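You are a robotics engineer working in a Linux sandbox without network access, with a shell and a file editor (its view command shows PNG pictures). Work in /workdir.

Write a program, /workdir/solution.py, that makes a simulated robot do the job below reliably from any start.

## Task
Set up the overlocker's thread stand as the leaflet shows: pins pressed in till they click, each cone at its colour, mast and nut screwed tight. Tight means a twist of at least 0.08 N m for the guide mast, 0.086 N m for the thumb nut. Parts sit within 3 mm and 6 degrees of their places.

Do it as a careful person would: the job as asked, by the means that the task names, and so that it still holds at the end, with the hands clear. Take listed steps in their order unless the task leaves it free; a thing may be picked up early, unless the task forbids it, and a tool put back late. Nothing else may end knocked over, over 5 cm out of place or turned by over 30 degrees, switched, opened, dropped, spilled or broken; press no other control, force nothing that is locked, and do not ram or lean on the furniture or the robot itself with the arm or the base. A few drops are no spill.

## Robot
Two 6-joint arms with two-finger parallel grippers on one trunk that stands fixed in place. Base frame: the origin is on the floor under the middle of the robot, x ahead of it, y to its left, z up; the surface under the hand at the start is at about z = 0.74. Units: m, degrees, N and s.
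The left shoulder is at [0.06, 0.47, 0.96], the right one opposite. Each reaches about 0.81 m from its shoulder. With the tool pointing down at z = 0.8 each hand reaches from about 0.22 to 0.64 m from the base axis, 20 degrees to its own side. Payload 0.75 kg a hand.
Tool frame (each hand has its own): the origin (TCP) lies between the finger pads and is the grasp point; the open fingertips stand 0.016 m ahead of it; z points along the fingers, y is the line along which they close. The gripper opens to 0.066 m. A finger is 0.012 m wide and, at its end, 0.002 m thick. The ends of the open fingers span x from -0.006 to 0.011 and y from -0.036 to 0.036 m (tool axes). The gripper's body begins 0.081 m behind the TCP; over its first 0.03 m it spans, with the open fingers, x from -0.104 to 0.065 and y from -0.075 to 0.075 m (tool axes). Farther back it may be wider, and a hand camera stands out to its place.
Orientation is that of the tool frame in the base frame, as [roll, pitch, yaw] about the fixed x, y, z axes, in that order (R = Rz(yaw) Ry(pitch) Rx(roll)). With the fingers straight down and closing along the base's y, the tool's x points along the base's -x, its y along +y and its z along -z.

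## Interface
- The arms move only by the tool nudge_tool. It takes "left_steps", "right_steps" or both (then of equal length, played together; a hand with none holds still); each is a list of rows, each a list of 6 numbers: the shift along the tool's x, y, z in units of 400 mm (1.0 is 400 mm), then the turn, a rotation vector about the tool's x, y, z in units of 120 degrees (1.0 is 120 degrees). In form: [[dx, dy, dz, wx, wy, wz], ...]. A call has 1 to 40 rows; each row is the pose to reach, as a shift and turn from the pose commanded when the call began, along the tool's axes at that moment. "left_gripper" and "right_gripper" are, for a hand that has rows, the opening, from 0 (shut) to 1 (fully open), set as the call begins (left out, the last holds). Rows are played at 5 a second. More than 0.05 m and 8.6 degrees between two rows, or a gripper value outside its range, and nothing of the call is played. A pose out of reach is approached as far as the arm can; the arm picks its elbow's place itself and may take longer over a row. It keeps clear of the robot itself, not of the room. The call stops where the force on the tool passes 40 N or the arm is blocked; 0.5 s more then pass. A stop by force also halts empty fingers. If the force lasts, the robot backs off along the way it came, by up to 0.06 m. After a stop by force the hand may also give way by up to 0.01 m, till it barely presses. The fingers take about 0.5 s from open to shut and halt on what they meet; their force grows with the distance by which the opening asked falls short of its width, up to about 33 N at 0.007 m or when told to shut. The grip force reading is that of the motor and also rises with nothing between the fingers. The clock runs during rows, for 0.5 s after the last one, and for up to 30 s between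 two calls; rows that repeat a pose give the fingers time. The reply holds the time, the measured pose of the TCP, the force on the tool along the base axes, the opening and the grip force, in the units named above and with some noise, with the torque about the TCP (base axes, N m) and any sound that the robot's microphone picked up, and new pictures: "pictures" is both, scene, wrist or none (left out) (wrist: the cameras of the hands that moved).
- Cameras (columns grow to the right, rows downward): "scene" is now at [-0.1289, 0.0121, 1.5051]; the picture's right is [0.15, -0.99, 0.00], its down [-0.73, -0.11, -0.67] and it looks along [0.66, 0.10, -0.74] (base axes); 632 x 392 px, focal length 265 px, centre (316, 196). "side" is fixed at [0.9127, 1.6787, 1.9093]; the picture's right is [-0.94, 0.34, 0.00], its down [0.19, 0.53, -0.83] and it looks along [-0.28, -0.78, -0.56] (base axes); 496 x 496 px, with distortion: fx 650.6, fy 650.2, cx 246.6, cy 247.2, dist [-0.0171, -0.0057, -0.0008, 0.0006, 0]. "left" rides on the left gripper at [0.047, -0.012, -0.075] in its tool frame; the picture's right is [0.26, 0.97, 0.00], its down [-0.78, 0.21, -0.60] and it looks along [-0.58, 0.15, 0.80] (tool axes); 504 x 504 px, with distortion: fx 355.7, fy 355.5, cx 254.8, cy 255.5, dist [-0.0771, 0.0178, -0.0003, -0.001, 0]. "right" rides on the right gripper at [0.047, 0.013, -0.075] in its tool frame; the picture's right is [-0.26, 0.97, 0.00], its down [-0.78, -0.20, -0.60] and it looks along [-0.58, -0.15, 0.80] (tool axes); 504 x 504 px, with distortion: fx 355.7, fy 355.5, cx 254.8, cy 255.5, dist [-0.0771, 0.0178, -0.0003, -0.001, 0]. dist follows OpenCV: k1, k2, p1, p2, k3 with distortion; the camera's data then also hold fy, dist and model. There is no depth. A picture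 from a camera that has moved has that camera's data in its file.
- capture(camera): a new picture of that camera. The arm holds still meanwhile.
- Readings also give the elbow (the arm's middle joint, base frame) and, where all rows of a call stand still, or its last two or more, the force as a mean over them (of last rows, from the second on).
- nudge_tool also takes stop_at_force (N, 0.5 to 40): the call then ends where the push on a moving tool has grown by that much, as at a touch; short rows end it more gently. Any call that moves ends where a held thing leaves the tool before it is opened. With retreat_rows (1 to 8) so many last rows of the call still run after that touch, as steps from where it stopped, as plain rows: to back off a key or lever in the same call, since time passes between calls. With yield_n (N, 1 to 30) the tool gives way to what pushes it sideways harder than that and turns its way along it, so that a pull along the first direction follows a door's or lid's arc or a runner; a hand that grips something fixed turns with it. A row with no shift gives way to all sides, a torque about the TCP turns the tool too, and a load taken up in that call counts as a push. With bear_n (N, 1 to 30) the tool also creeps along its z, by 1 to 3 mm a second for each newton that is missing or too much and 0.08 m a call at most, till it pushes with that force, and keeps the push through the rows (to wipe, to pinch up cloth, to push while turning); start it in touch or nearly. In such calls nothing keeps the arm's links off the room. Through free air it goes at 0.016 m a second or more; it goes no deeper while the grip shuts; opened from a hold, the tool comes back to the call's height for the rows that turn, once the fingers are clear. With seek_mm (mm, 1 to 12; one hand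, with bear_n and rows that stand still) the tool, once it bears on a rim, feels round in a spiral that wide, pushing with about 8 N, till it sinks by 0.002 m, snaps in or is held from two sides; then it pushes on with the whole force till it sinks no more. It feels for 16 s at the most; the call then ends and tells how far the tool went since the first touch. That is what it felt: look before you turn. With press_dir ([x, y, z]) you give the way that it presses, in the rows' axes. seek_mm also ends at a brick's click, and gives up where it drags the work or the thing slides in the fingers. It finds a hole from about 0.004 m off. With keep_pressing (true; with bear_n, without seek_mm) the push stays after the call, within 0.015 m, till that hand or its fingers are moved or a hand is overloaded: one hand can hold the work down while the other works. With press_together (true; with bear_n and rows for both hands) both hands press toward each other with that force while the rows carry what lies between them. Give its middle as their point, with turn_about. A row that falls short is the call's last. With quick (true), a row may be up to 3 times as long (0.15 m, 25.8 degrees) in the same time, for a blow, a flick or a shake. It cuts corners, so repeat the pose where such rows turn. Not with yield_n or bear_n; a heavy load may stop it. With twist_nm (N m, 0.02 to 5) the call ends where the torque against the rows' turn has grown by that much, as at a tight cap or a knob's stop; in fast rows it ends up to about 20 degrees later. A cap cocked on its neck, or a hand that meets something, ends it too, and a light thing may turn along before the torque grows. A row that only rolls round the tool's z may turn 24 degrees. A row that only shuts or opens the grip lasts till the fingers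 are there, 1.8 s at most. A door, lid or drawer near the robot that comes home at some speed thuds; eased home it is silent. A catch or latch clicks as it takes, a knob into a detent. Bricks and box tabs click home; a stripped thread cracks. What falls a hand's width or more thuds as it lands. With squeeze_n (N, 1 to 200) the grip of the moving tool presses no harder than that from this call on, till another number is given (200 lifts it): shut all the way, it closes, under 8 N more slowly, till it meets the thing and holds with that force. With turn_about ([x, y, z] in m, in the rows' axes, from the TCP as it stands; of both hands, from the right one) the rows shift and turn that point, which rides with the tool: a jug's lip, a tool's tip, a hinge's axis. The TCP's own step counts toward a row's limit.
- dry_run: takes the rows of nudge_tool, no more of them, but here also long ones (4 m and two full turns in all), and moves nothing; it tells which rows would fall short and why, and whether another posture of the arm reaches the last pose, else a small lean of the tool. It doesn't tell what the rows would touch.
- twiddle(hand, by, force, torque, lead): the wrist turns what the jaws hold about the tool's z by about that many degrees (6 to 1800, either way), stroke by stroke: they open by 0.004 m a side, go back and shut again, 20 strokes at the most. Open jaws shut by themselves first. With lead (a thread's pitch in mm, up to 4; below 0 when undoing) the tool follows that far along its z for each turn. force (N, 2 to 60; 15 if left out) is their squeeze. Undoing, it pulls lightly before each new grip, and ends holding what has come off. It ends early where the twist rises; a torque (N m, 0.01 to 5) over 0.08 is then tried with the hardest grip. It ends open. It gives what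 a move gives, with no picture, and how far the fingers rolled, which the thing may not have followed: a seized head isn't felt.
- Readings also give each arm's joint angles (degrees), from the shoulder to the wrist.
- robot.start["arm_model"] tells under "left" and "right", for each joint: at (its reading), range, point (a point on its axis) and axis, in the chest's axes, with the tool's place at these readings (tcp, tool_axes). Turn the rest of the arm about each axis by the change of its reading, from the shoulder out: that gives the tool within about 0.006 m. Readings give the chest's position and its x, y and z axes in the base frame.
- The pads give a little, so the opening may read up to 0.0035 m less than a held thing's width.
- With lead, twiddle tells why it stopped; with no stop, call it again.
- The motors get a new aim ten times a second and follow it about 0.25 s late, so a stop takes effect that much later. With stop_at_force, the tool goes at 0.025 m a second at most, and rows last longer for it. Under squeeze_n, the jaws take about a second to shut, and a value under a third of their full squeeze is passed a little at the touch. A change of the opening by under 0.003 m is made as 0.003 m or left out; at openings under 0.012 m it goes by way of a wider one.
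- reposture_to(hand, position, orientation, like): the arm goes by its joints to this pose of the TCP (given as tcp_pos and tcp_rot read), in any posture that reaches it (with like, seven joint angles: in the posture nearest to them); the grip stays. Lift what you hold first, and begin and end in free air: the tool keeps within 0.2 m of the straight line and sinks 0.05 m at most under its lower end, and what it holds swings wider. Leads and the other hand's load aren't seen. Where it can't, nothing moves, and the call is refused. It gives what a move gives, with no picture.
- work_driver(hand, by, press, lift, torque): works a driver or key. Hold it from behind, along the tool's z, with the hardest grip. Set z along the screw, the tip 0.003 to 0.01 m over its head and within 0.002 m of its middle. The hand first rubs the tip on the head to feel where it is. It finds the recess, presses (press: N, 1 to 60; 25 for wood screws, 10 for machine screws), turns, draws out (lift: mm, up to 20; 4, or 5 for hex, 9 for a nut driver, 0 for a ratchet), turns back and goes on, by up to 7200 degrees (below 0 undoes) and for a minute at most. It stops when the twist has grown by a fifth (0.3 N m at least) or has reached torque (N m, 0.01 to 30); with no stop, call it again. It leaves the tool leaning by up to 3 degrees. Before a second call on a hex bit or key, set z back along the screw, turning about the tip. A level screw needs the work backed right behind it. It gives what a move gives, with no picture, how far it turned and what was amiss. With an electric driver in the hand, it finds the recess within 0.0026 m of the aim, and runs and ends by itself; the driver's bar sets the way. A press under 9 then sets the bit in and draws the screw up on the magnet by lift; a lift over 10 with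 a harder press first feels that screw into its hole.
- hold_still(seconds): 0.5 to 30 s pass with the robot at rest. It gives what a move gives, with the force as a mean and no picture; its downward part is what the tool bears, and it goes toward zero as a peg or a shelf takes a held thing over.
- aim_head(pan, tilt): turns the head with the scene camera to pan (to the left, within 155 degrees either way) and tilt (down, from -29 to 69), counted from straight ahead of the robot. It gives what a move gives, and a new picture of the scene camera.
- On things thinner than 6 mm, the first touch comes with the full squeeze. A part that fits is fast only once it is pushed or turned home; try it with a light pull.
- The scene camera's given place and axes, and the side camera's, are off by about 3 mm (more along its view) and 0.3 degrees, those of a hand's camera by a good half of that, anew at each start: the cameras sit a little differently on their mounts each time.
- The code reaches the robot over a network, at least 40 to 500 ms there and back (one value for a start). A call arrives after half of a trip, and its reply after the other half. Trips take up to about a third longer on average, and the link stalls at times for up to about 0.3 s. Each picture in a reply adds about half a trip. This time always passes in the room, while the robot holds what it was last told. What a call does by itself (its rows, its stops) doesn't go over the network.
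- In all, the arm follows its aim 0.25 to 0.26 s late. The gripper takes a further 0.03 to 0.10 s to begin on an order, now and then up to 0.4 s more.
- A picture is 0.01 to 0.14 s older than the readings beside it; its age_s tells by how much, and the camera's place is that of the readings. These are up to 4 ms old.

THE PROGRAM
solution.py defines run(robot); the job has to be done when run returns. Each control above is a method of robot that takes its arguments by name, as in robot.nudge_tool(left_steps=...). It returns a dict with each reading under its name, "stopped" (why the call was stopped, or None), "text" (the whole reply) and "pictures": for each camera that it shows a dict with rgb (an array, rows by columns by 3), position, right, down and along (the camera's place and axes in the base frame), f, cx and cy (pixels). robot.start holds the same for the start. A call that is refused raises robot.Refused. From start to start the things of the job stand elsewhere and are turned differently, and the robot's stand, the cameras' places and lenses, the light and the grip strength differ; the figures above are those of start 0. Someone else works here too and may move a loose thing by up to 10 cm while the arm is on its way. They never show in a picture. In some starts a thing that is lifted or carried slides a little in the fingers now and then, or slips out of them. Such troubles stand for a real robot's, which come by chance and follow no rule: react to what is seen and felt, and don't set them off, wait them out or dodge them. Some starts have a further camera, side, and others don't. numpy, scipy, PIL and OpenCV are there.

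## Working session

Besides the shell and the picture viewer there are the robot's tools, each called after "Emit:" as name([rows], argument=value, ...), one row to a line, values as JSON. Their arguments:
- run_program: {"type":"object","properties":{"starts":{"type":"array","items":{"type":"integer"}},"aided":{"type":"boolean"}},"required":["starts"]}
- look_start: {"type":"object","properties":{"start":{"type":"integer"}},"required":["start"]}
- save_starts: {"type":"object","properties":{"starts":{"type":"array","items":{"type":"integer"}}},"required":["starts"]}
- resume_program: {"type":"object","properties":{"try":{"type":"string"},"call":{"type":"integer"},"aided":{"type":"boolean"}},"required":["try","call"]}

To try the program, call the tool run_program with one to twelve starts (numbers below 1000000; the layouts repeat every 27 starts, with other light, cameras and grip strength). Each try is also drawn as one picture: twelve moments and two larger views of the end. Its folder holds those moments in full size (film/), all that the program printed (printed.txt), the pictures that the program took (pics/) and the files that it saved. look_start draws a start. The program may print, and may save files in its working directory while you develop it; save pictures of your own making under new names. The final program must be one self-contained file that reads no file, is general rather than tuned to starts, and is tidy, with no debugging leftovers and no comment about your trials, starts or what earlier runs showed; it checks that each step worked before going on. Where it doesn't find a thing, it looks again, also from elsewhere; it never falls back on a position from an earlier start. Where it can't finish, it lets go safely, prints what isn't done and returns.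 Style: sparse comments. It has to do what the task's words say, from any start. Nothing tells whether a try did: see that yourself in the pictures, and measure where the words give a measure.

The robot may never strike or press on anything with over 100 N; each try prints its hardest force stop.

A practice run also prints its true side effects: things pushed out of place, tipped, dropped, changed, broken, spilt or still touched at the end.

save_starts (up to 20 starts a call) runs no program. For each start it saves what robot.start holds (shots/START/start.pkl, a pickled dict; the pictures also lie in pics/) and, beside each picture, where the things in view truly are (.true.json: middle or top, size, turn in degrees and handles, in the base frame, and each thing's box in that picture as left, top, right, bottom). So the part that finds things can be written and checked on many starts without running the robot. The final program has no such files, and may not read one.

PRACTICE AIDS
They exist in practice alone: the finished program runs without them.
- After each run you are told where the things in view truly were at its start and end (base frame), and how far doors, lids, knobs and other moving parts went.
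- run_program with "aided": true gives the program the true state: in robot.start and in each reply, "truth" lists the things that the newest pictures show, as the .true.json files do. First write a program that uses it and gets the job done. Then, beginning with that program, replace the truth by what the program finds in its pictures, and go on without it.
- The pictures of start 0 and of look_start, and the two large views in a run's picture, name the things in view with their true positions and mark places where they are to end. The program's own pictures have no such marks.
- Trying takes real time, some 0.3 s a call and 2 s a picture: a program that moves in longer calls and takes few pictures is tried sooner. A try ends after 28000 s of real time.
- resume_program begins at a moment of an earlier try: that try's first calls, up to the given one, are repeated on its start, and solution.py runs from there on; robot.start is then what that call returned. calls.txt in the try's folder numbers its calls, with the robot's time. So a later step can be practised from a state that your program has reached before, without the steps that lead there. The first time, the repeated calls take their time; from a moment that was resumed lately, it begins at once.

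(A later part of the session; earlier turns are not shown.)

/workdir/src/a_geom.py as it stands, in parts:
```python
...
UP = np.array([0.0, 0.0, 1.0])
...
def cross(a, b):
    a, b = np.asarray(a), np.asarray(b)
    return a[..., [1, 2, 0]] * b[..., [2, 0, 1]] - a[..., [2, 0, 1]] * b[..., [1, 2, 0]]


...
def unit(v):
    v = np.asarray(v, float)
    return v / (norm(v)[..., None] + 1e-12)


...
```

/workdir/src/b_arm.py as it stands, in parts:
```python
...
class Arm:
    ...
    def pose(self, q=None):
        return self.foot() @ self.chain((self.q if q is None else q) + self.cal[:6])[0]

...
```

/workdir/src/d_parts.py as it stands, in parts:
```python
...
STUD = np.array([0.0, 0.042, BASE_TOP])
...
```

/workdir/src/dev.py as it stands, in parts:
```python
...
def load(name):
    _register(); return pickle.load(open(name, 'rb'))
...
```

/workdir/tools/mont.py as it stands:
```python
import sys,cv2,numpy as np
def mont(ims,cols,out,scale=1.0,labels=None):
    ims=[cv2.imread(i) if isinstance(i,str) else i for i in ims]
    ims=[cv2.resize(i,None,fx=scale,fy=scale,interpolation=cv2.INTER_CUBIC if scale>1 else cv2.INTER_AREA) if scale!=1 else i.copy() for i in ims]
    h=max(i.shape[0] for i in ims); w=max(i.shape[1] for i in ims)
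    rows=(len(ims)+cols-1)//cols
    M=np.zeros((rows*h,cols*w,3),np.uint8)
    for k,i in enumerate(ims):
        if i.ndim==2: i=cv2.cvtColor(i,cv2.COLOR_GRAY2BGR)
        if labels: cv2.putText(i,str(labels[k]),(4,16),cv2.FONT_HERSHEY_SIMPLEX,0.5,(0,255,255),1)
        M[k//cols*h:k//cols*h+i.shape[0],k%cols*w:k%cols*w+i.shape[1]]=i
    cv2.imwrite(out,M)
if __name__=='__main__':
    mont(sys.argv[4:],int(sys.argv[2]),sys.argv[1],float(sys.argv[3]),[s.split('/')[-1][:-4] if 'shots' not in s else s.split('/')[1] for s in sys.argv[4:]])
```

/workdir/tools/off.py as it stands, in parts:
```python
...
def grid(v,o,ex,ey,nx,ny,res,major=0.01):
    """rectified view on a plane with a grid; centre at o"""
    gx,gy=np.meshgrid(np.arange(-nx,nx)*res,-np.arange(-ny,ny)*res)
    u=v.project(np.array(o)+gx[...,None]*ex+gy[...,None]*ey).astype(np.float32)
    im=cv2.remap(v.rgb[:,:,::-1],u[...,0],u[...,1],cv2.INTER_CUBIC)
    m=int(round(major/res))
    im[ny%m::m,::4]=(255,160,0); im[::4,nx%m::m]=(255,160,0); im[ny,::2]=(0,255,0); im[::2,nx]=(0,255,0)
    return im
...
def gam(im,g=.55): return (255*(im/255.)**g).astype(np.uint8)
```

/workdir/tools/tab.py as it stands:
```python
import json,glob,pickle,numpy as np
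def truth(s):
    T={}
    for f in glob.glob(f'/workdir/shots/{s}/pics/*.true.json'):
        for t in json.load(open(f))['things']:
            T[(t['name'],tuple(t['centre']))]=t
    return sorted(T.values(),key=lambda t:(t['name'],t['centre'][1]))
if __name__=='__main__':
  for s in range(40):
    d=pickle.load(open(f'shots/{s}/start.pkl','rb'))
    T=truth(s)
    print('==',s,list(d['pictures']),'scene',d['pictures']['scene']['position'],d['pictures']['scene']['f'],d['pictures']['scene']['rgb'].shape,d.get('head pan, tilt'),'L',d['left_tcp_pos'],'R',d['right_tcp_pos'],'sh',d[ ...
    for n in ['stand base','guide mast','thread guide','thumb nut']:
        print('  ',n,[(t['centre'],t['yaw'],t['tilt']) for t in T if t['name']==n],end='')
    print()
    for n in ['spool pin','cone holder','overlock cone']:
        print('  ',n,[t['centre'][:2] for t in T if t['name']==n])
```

View /workdir/v/a.png

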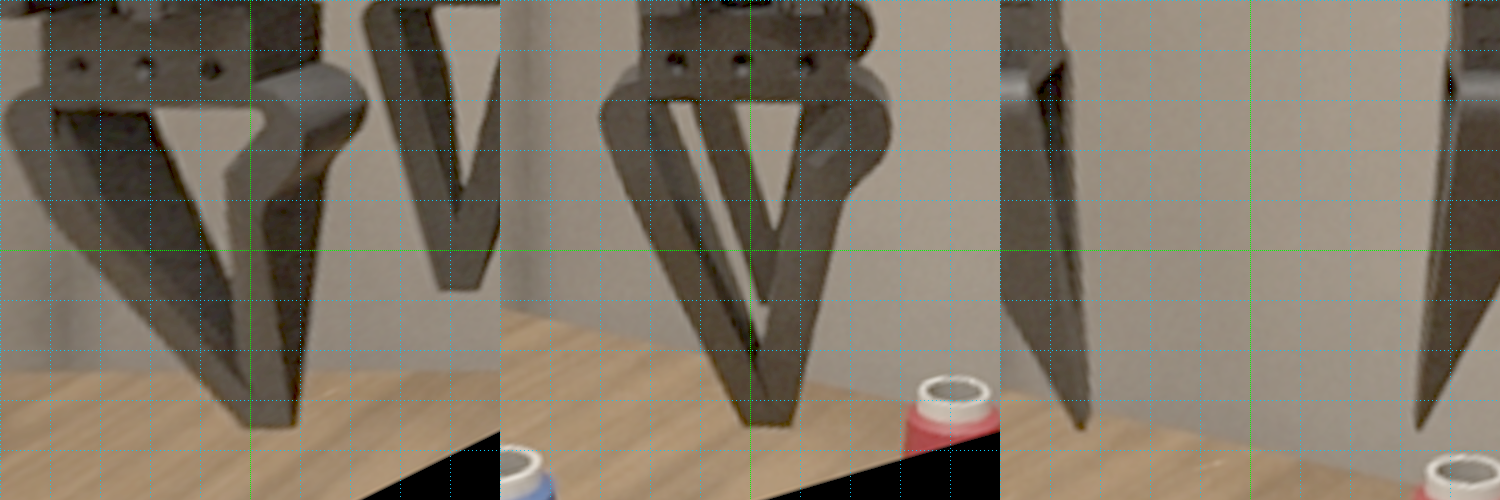

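```bash
cd /workdir
python3 - <<'E'
import sys,glob; sys.path.insert(0,'tools')
from mont import *
S=[1,2,4,5,8,9,10,13,15,17,19,20,23,26,28,31,33,35,37,39]
mont([f'shots/{s}/pics/000_left.png' if k%2 else f'shots/{s}/pics/000_right.png' for k,s in enumerate(S)],5,'v/a.png',0.7,S)
E
```

```text
(no output)
```

View /workdir/v/a.png

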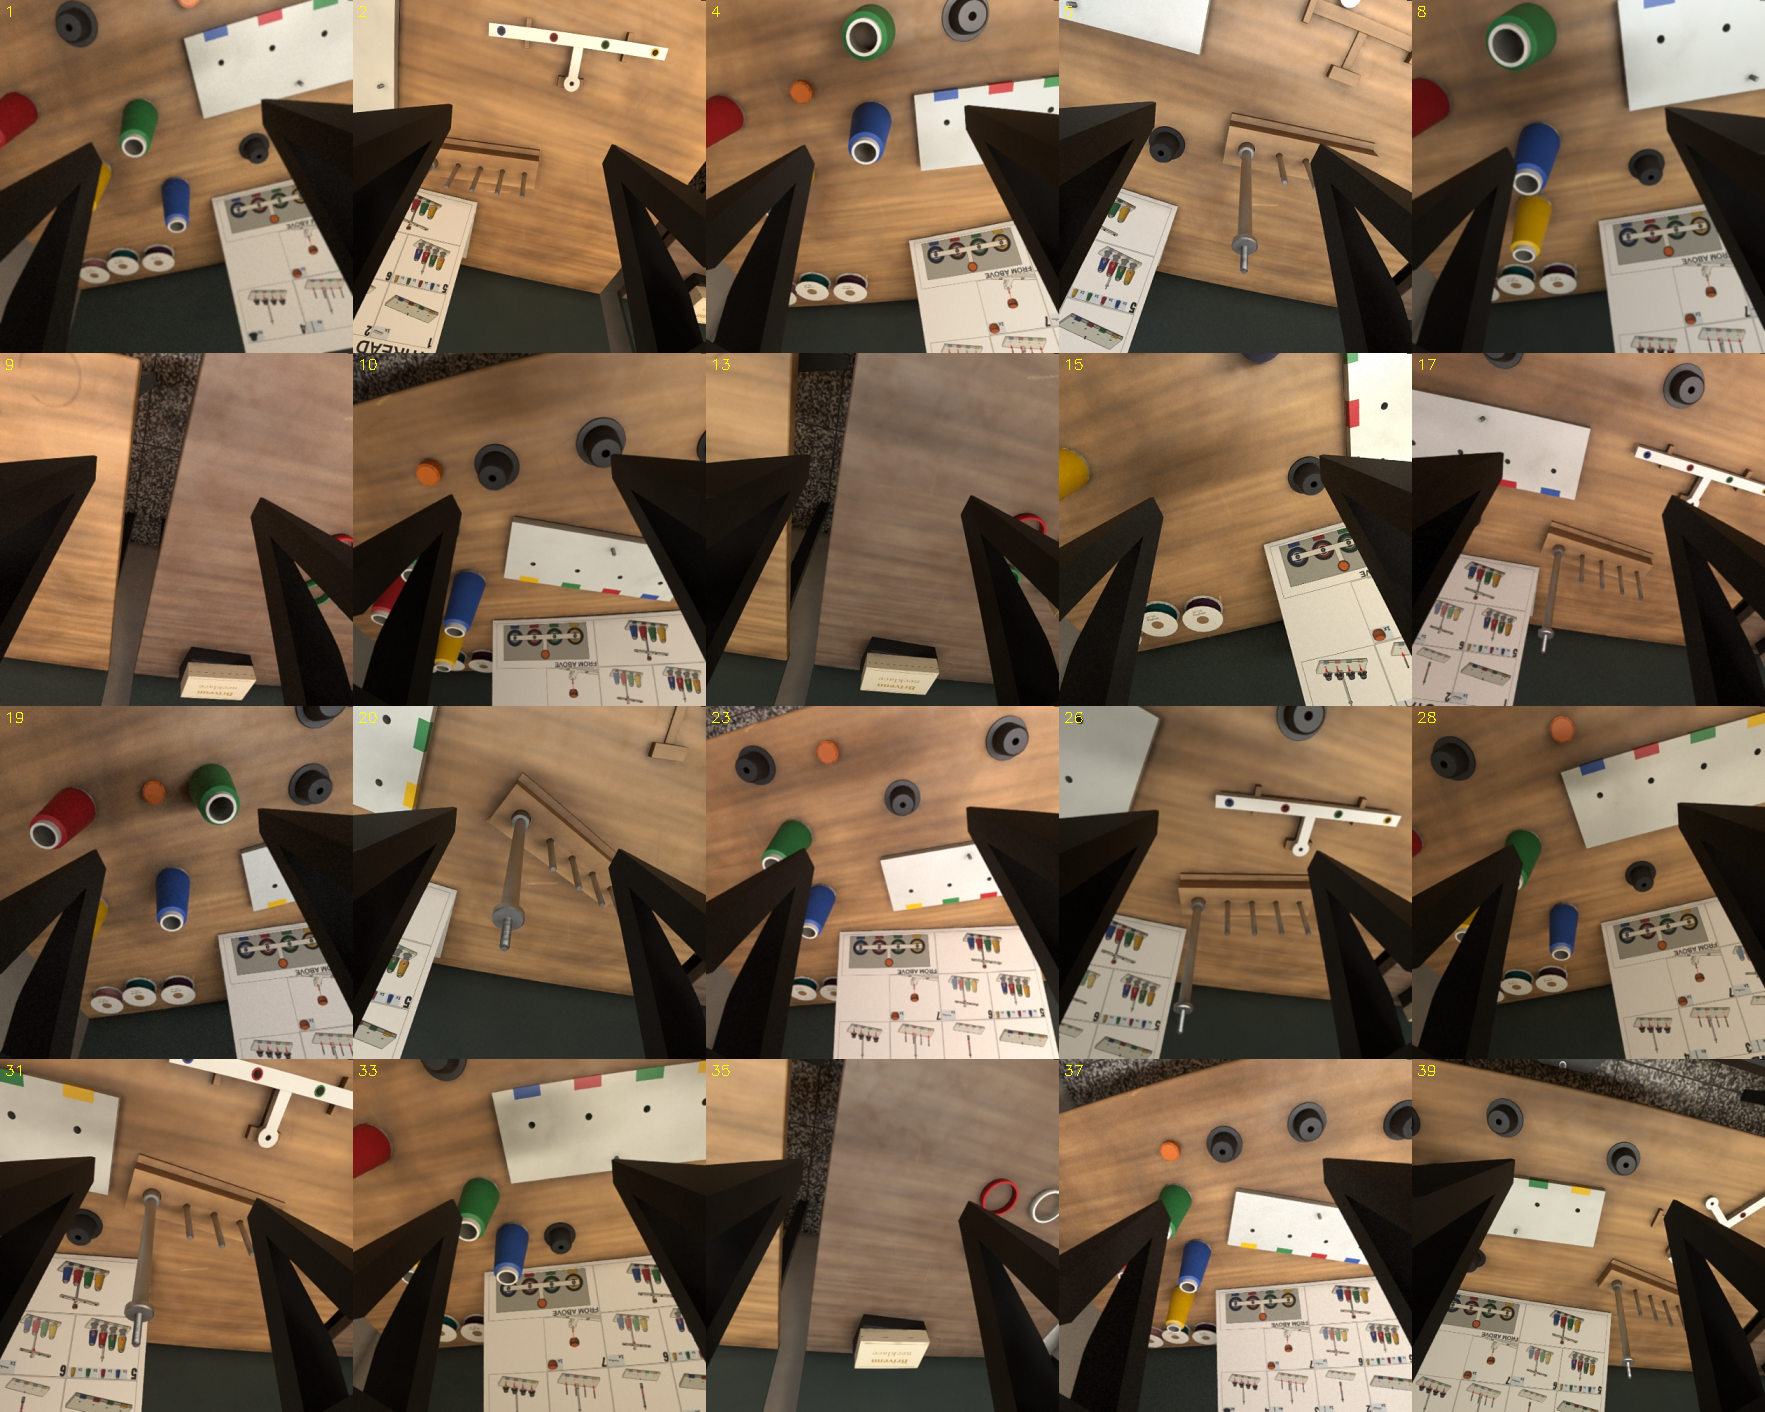

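```bash
cd /workdir; cat >> tools/off.py <<'E'
def elev(v,p,nx,ny,res,major=.01):
    d=unit(np.r_[(np.array(p)-v.pose.p)[:2],0]); return grid(v,p,cross(d,UP),UP,nx,ny,res,major)
E
cat > /tmp/f.py <<'E'
import sys; sys.path.insert(0,'tools')
from off import *
V,base,arms,S=load('runs/009_start0/views.pkl')
W=load('runs/020_start0/V.pkl')
ims=[gam(elev(V['holder'][0],[.264,-.054,.76],220,220,.00016),.45), gam(elev(V['nut'][1],[.274,-.198,.75],220,220,.0001),.7),gam(elev(V['cone'][0],[.37,-.193,.79],220,220,.0003),.7),
 elev(V['rack'][3],[.598,.322,.95],220,220,.00012), elev(W[3][1][1],[.457,.093,.79],220,220,.00016), elev(W[9][1][1],[.392,.203,.77],220,220,.0001),
 elev(V['rack'][1],[.576,.364,.83],220,220,.00006),elev(V['stud'][0],base(STUD),220,220,.0001)]
mont(ims,4,'v/a.png')
E
python3 /tmp/f.py
```

```text
(no output)
```

View /workdir/v/a.png

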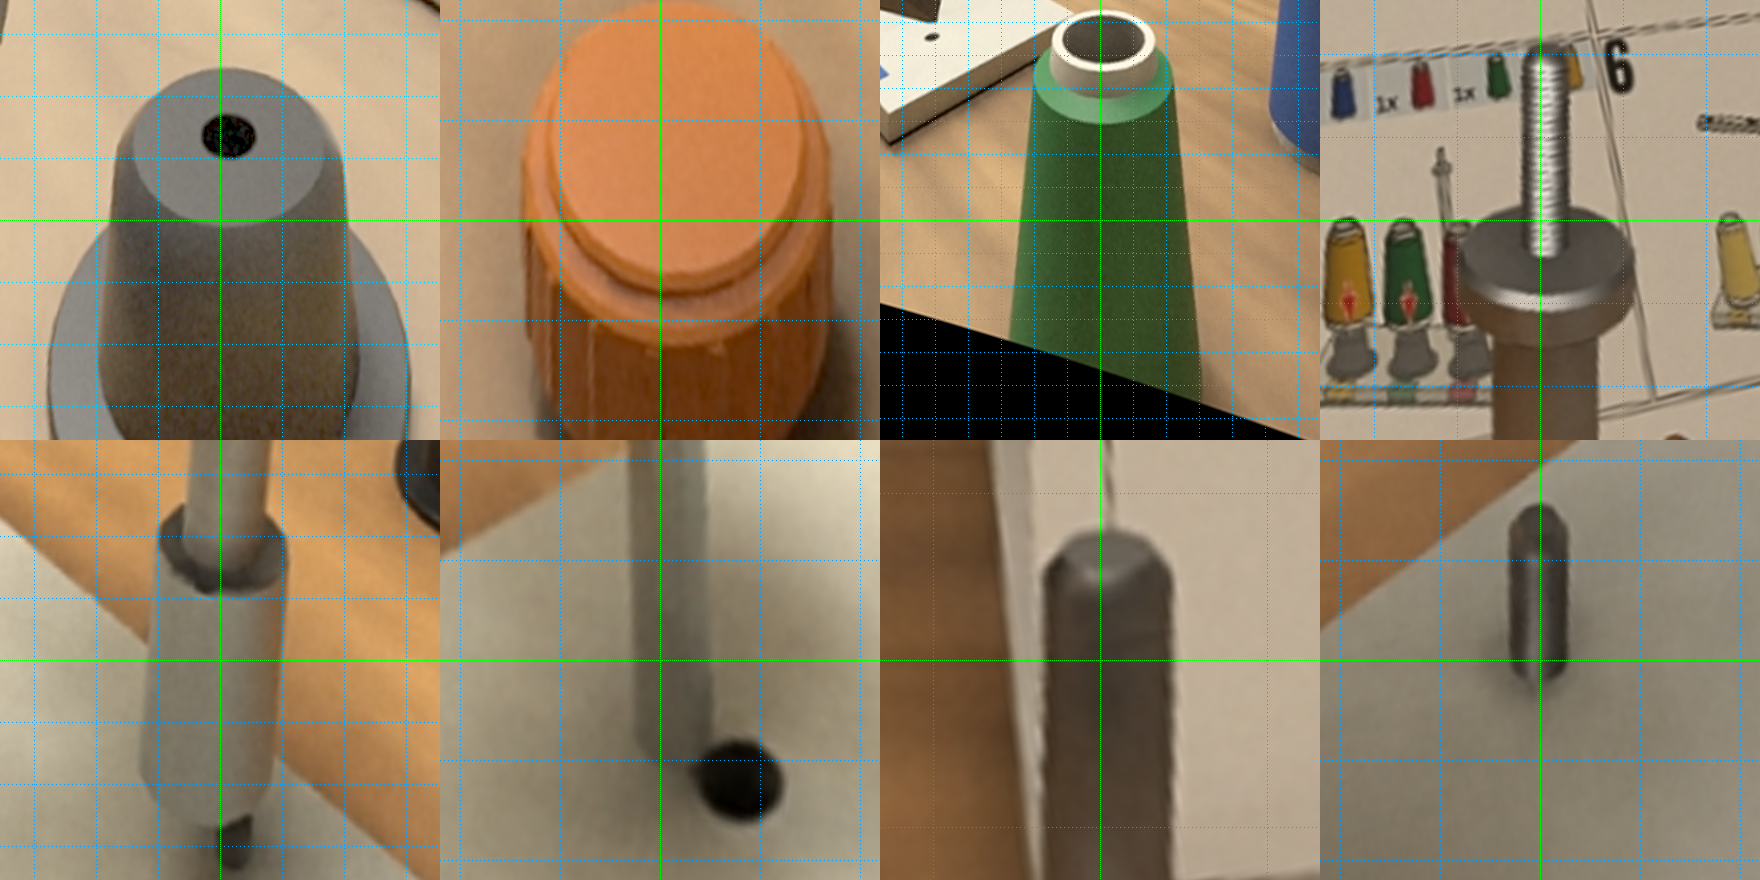

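```bash
cd /workdir; ls; ls src tools runs; cat build.sh o.sh; wc -l src/*.py; cat src/a_geom.py src/b_arm.py
```

```text
build.sh
o.sh
pics
runs
shots
solution.py
src
start0
tools
v
runs:
003_start3
004_start0
005_start0
006_start0
006_start12
006_start7
007_start0
008_start0
009_start0
010_start0
011_start0
012_start0
013_start0
014_start0
015_start0
016_start0
017_start0
018_start0
018_start12
018_start7
019_start0
020_start0

src:
a_geom.py
b_arm.py
c_view.py
d_parts.py
dev.py
f_hands.py

tools:
calib1.py
calib2.py
cam.py
e10.py
e11.py
e12.py
e13.py
e14.py
e15.py
e2.py
e3.py
e4.py
e5.py
e6.py
e7.py
e8.py
e9.py
ecommon.py
exp_base.py
fit0.py
inhand.py
kin.py
lay.py
mont.py
off.py
sag.py
showv.py
stiff.py
tab.py
#!/bin/bash
cd /workdir
if [ -z "$1" ]; then cat src/[a-z]_*.py > solution.py; else cat src/[a-z]_*.py src/dev.py "$@" > solution.py; fi
python3 -m py_compile solution.py && rm -rf __pycache__
#!/bin/bash
d=$(ls -d /workdir/runs/* | tail -1); [ -n "$1" ] && d=$(ls -d /workdir/runs/$1* | tail -1)
cat $d/out.txt | sed 's/stop=None//; s/\(left\|right\) : \[[^]]*\]//g; s/ \+/ /g' | cut -c1-${2:-360}
  104 src/a_geom.py
  191 src/b_arm.py
  140 src/c_view.py
   67 src/d_parts.py
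   46 src/dev.py
   73 src/f_hands.py
  621 total
"""Sets up an overlocker's thread stand in the leaflet's order, with two arms and their hand cameras."""
import cv2
import numpy as np
from scipy.spatial.transform import Rotation

TABLE = 0.74
UP = np.array([0.0, 0.0, 1.0])
RAD = np.pi / 180


class Trouble(Exception):
    """A step did not work."""


# ---------------------------------------------------------------- geometry

def rx(a):
    c, s = np.cos(a), np.sin(a)
    return np.array([[1, 0, 0], [0, c, -s], [0, s, c]])


def ry(a):
    c, s = np.cos(a), np.sin(a)
    return np.array([[c, 0, s], [0, 1, 0], [-s, 0, c]])


def rz(a):
    c, s = np.cos(a), np.sin(a)
    return np.array([[c, -s, 0], [s, c, 0], [0, 0, 1]])


def turn(w):
    return cv2.Rodrigues(np.asarray(w, float))[0]


def turn_of(R):
    return Rotation.from_matrix(R).as_rotvec()


def cross(a, b):
    a, b = np.asarray(a), np.asarray(b)
    return a[..., [1, 2, 0]] * b[..., [2, 0, 1]] - a[..., [2, 0, 1]] * b[..., [1, 2, 0]]


def norm(v):
    return np.linalg.norm(v, axis=-1)


def unit(v):
    v = np.asarray(v, float)
    return v / (norm(v)[..., None] + 1e-12)


def wrap(a):
    return (a + np.pi) % (2 * np.pi) - np.pi


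class Pose:
    def __init__(self, p=(0, 0, 0), R=None):
        self.p = np.array(p, float)
        self.R = np.eye(3) if R is None else R

    def __matmul__(self, other):
        return Pose(self.p + self.R @ other.p, self.R @ other.R)

    def __call__(self, points):
        return np.asarray(points, float) @ self.R.T + self.p

    def inv(self):
        return Pose(-self.R.T @ self.p, self.R.T)

    def moved(self, shift, w=None):
        return Pose(self.p + shift, self.R if w is None else turn(w) @ self.R)

    def to(self, other):
        """Shift and turn, in the outer axes, that lead to the other pose."""
        return np.r_[other.p - self.p, turn_of(other.R @ self.R.T)]

    def toward(self, other, share):
        d = self.to(other) * share
        return self.moved(d[:3], d[3:])

    @property
    def axis(self):
        return self.R[:, 2]

    @property
    def yaw(self):
        return np.arctan2(self.R[1, 0], self.R[0, 0])

    @property
    def lean(self):
        return np.arccos(np.clip(self.R[2, 2], -1, 1))


def flat(x, y, yaw=0.0, z=TABLE):
    return Pose((x, y, z), rz(yaw))


def tool_axes(heading, tilt, roll=0.0):
    """Fingers down, raised by tilt toward the heading; at roll 0 the camera is on the lower side."""
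    return rz(heading) @ ry(-tilt) @ np.diag([-1.0, 1.0, -1.0]) @ rz(roll)


# ---------------------------------------------------------------- arms

UPPER_ARM = np.array([0.05955, 0.0, 0.3])
FOREARM = 0.3
WRIST = 0.2
FLANGE = np.array([[0.0, 0, 1], [0, 1, 0], [-1, 0, 0]])
JOINT_LOW = np.array([-120, -70, 24, -150, -95, -170]) * RAD
JOINT_HIGH = np.array([120, 68, 160, 150, 118, 170]) * RAD
OPEN = 0.066
STIFFNESS = np.array([170, 120, 330, 80, 110, 12])
# Each joint's sag and dead band: a fixed part, and a part per metre of the hand's lever.
SAG = np.array([[0, -0.25, 0.29, 0, 0, 0], [0, 3.34, 0.29, 5.6, 3.4, 0]]) * RAD
FRICTION = np.array([[0.1, 0.28, 0.42, 0.13, 0.23, 0.19], [0, 1.72, 0, 0, 0, 0]]) * RAD
# Calibration of an arm: joint offsets, then shift and turn of the camera, then of the arm's foot.
CAL_SPREAD = np.r_[np.array([0.5, 0.5, 0.6, 1.8, 1.8, 1.8]) * RAD,
                   [0.002] * 3, [0.2 * RAD] * 3, [0.002] * 3, [0.3 * RAD] * 3]


class Arm:
    """Kinematics of one arm. Joint angles are always as read; poses are true ones unless called read."""

    def __init__(self, name, start):
        self.name = name
        self.side = 1 if name == "left" else -1
        self.shoulder = np.array(start["arm_model"][name]["point"][1]) + start["chest position"]
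        self.shoulder = self.shoulder.round(3)
        self.cal = np.zeros(18)
        self.read(start)
        self.aim = self.chain(self.q)[0]
        self.mount = self.aim.inv() @ camera_pose(start["pictures"][name])
        self.bias, self.way, self.unsure = np.zeros((2, 6)), np.zeros(6), True
        self.held = None

    def chain(self, q):
        """Nominal tool pose, and the joints' places and axes."""
        s = self.side
        R1 = rz(-s * q[0])
        R2 = R1 @ ry(q[1])
        R3 = R2 @ ry(q[2] - np.pi / 2)
        R4 = R3 @ rx(-s * q[3])
        R5 = R4 @ ry(q[4])
        R6 = R5 @ rx(-s * q[5])
        elbow = self.shoulder + R2 @ UPPER_ARM
        wrist = elbow + R3[:, 0] * FOREARM
        places = np.array([self.shoulder, self.shoulder, elbow, wrist, wrist, wrist])
        axes = np.array([-s * UP, R1[:, 1], R1[:, 1], -s * R3[:, 0], R4[:, 1], -s * R5[:, 0]])
        return Pose(wrist + R6[:, 0] * WRIST, R6 @ FLANGE), places, axes

    def jacobian(self, q, point):
        _, places, axes = self.chain(q)
        return np.hstack([cross(axes, point - places), axes]).T

    def foot(self):
        return Pose(self.shoulder + self.cal[12:15], turn(self.cal[15:])) @ Pose(-self.shoulder)

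    def pose(self, q=None):
        return self.foot() @ self.chain((self.q if q is None else q) + self.cal[:6])[0]

    def lens(self):
        return self.mount.moved(self.cal[6:9], self.cal[9:12])

    def camera(self, q=None):
        return self.pose(q) @ self.lens()

    def camera_jacobian(self, q):
        tool = self.pose(q)
        p = tool(self.lens().p)
        J = np.zeros((6, 18))
        J[:, :6] = self.jacobian(q + self.cal[:6], p)
        J[:3, 6:9] = J[3:, 9:12] = tool.R
        J[:3, 12:15] = J[3:, 15:] = np.eye(3)
        J[:3, 15:] = cross(np.eye(3), p - self.shoulder).T
        return J

    def solve(self, pose, near=None):
        """Joint angles that put the tool at the pose, or None."""
        pose = self.foot().inv() @ pose
        d = pose.p - pose.axis * WRIST - self.shoulder
        heading, out, far, upper = np.arctan2(d[1], d[0]), np.hypot(d[0], d[1]), norm(d), norm(UPPER_ARM)
        c = (upper ** 2 + far ** 2 - FOREARM ** 2) / (2 * upper * far)
        if c >= 1:
            return None
        q1 = np.pi / 2 - np.arctan2(d[2], out) - np.arccos(c) - np.arctan2(UPPER_ARM[0], UPPER_ARM[2])
        elbow = ry(q1) @ UPPER_ARM
        dip = np.arctan2(elbow[2] - d[2], out - elbow[0])
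        M = (rz(heading) @ ry(dip)).T @ pose.R @ FLANGE.T
        q3, q4, q5 = np.arctan2(M[1, 0], -M[2, 0]), np.arccos(np.clip(M[0, 0], -1, 1)), np.arctan2(M[0, 1], M[0, 2])
        s = self.side
        q = np.array([-s * heading, q1, dip + np.pi / 2 - q1, -s * q3, q4, -s * q5]) - self.cal[:6]
        if near is not None:
            q[[3, 5]] = near[[3, 5]] + wrap(q[[3, 5]] - near[[3, 5]])
        return q if (q > JOINT_LOW).all() and (q < JOINT_HIGH).all() else None

    def read(self, reply):
        """Takes in a reply; the rounded joint angles are sharpened with the tool's pose."""
        n = self.name
        q = np.delete(reply[n + "_joint angles"], 2) * RAD
        told = Pose(reply[n + "_tcp_pos"], Rotation.from_euler("xyz", reply[n + "_tcp_rot"], degrees=True).as_matrix())
        weight = np.r_[[3.5] * 3, [0.8] * 3]
        J = self.jacobian(q, told.p) * weight[:, None]
        self.q = q + np.linalg.solve(J.T @ J + np.eye(6), J.T @ (self.chain(q)[0].to(told) * weight))
        self.opening = reply[n + "_opening"]
        self.force = np.array(reply[n + "_contact_force"])

    def heading(self, point):
        return np.arctan2(point[1] - self.shoulder[1], point[0] - self.shoulder[0])

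    def aimed(self, point, heading, tilt, distance, roll=0.0, above=0.0):
        """Tool pose from which the camera sees the point at that distance, just clear of the fingertips."""
        R = tool_axes(heading, tilt, roll)
        sight = unit(np.array([0.0, 0.0, 0.016]) - self.mount.p + [0.03 + above, self.mount.p[1] * 0.6, 0])
        return Pose(point - R @ (self.mount.p + sight * distance), R)

    def line(self, goal, step=0.02, q=None):
        """Joint angles along a straight line to the goal, or None."""
        q = self.q if q is None else q
        start = self.pose(q)
        d = start.to(goal)
        n = int(max(norm(d[:3]) / step, norm(d[3:]) / (5 * RAD))) + 1
        path = []
        for k in range(1, n + 1):
            nxt = self.solve(start.toward(goal, k / n), q)
            if nxt is None or np.abs(nxt - q).max() > 25 * RAD:
                return None
            path.append(q := nxt)
        return path

    def sweep(self, goal, q=None, step=0.035):
        """Joint angles along a straight line in joint space, easing in and out."""
        q = self.q if q is None else q
        places = np.array([self.chain(q + (goal - q) * k / 4)[0].p for k in range(5)])
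        n = int(max(norm(np.diff(places, axis=0)).sum() / step, np.abs(goal - q).max() / (6.5 * RAD))) + 1
        if n > 2:
            share = np.cumsum(np.r_[0.5, np.ones(n - 1), 0.5]) / n
        else:
            share = np.arange(1, n + 1) / n
        return [q + (goal - q) * s for s in share]

    def lag(self, q, way):
        """How far the joints rest from their command, having last moved the given way."""
        load = -self.jacobian(q, self.chain(q)[0]([0, 0, -0.1]))[2]
        sag = SAG[0] + SAG[1] * load + self.bias[0]
        return sag - way * (FRICTION[0] + FRICTION[1] * np.abs(load) + self.bias[1])

    def give(self, q, force):
        """How far the joints must be led for the tool to push with this force."""
        return force @ self.jacobian(q, self.chain(q)[0].p)[:3] / STIFFNESS

    def lead(self, path):
        """Commands for a path, and which joints it moves."""
        steps = np.diff(np.vstack([self.q, path]), axis=0)
        moved = np.abs(steps).sum(0) > 0.04 * RAD
        commands = []
        for q, step in zip(path, steps):
            self.way = np.where(moved & (np.abs(step) > 1e-5), np.sign(step), self.way)
            commands.append(q - self.lag(q, self.way))
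        return commands, moved

    def learn(self, goal, moved):
        """Corrects the lag by where the joints came to rest."""
        miss = np.clip(self.q - goal, -1.5 * RAD, 1.5 * RAD) * moved
        self.bias[0] += miss * (1 if self.unsure else 0.4)
        self.bias[1] = np.clip(self.bias[1] - (0 if self.unsure else 0.1) * miss * self.way, -0.1 * RAD, 0.4 * RAD)
        self.unsure = False

    def lose_aim(self):
        """After a stop the robot takes the measured pose for the commanded one."""
        self.aim, self.unsure = self.chain(self.q)[0], True
        self.bias[0] = 0

    def rows(self, commands):
        """Rows for nudge_tool, with steps put in where two commands lie too far apart."""
        poses, last = [], self.aim
        for q in commands:
            pose = self.chain(q)[0]
            d = last.to(pose)
            n = int(max(norm(d[:3]) / 0.049, norm(d[3:]) / (8.4 * RAD))) + 1
            poses += [last.toward(pose, k / n) for k in range(1, n + 1)]
            last = pose
        return poses

    def steps(self, poses):
        rows = [self.aim.inv() @ pose for pose in poses]
        return [np.r_[r.p / 0.4, turn_of(r.R) / (120 * RAD)].tolist() for r in rows]


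def camera_pose(picture):
    u, _, v = np.linalg.svd(np.array([picture["right"], picture["down"], picture["along"]]).T)
    return Pose(picture["position"], u @ v)
```

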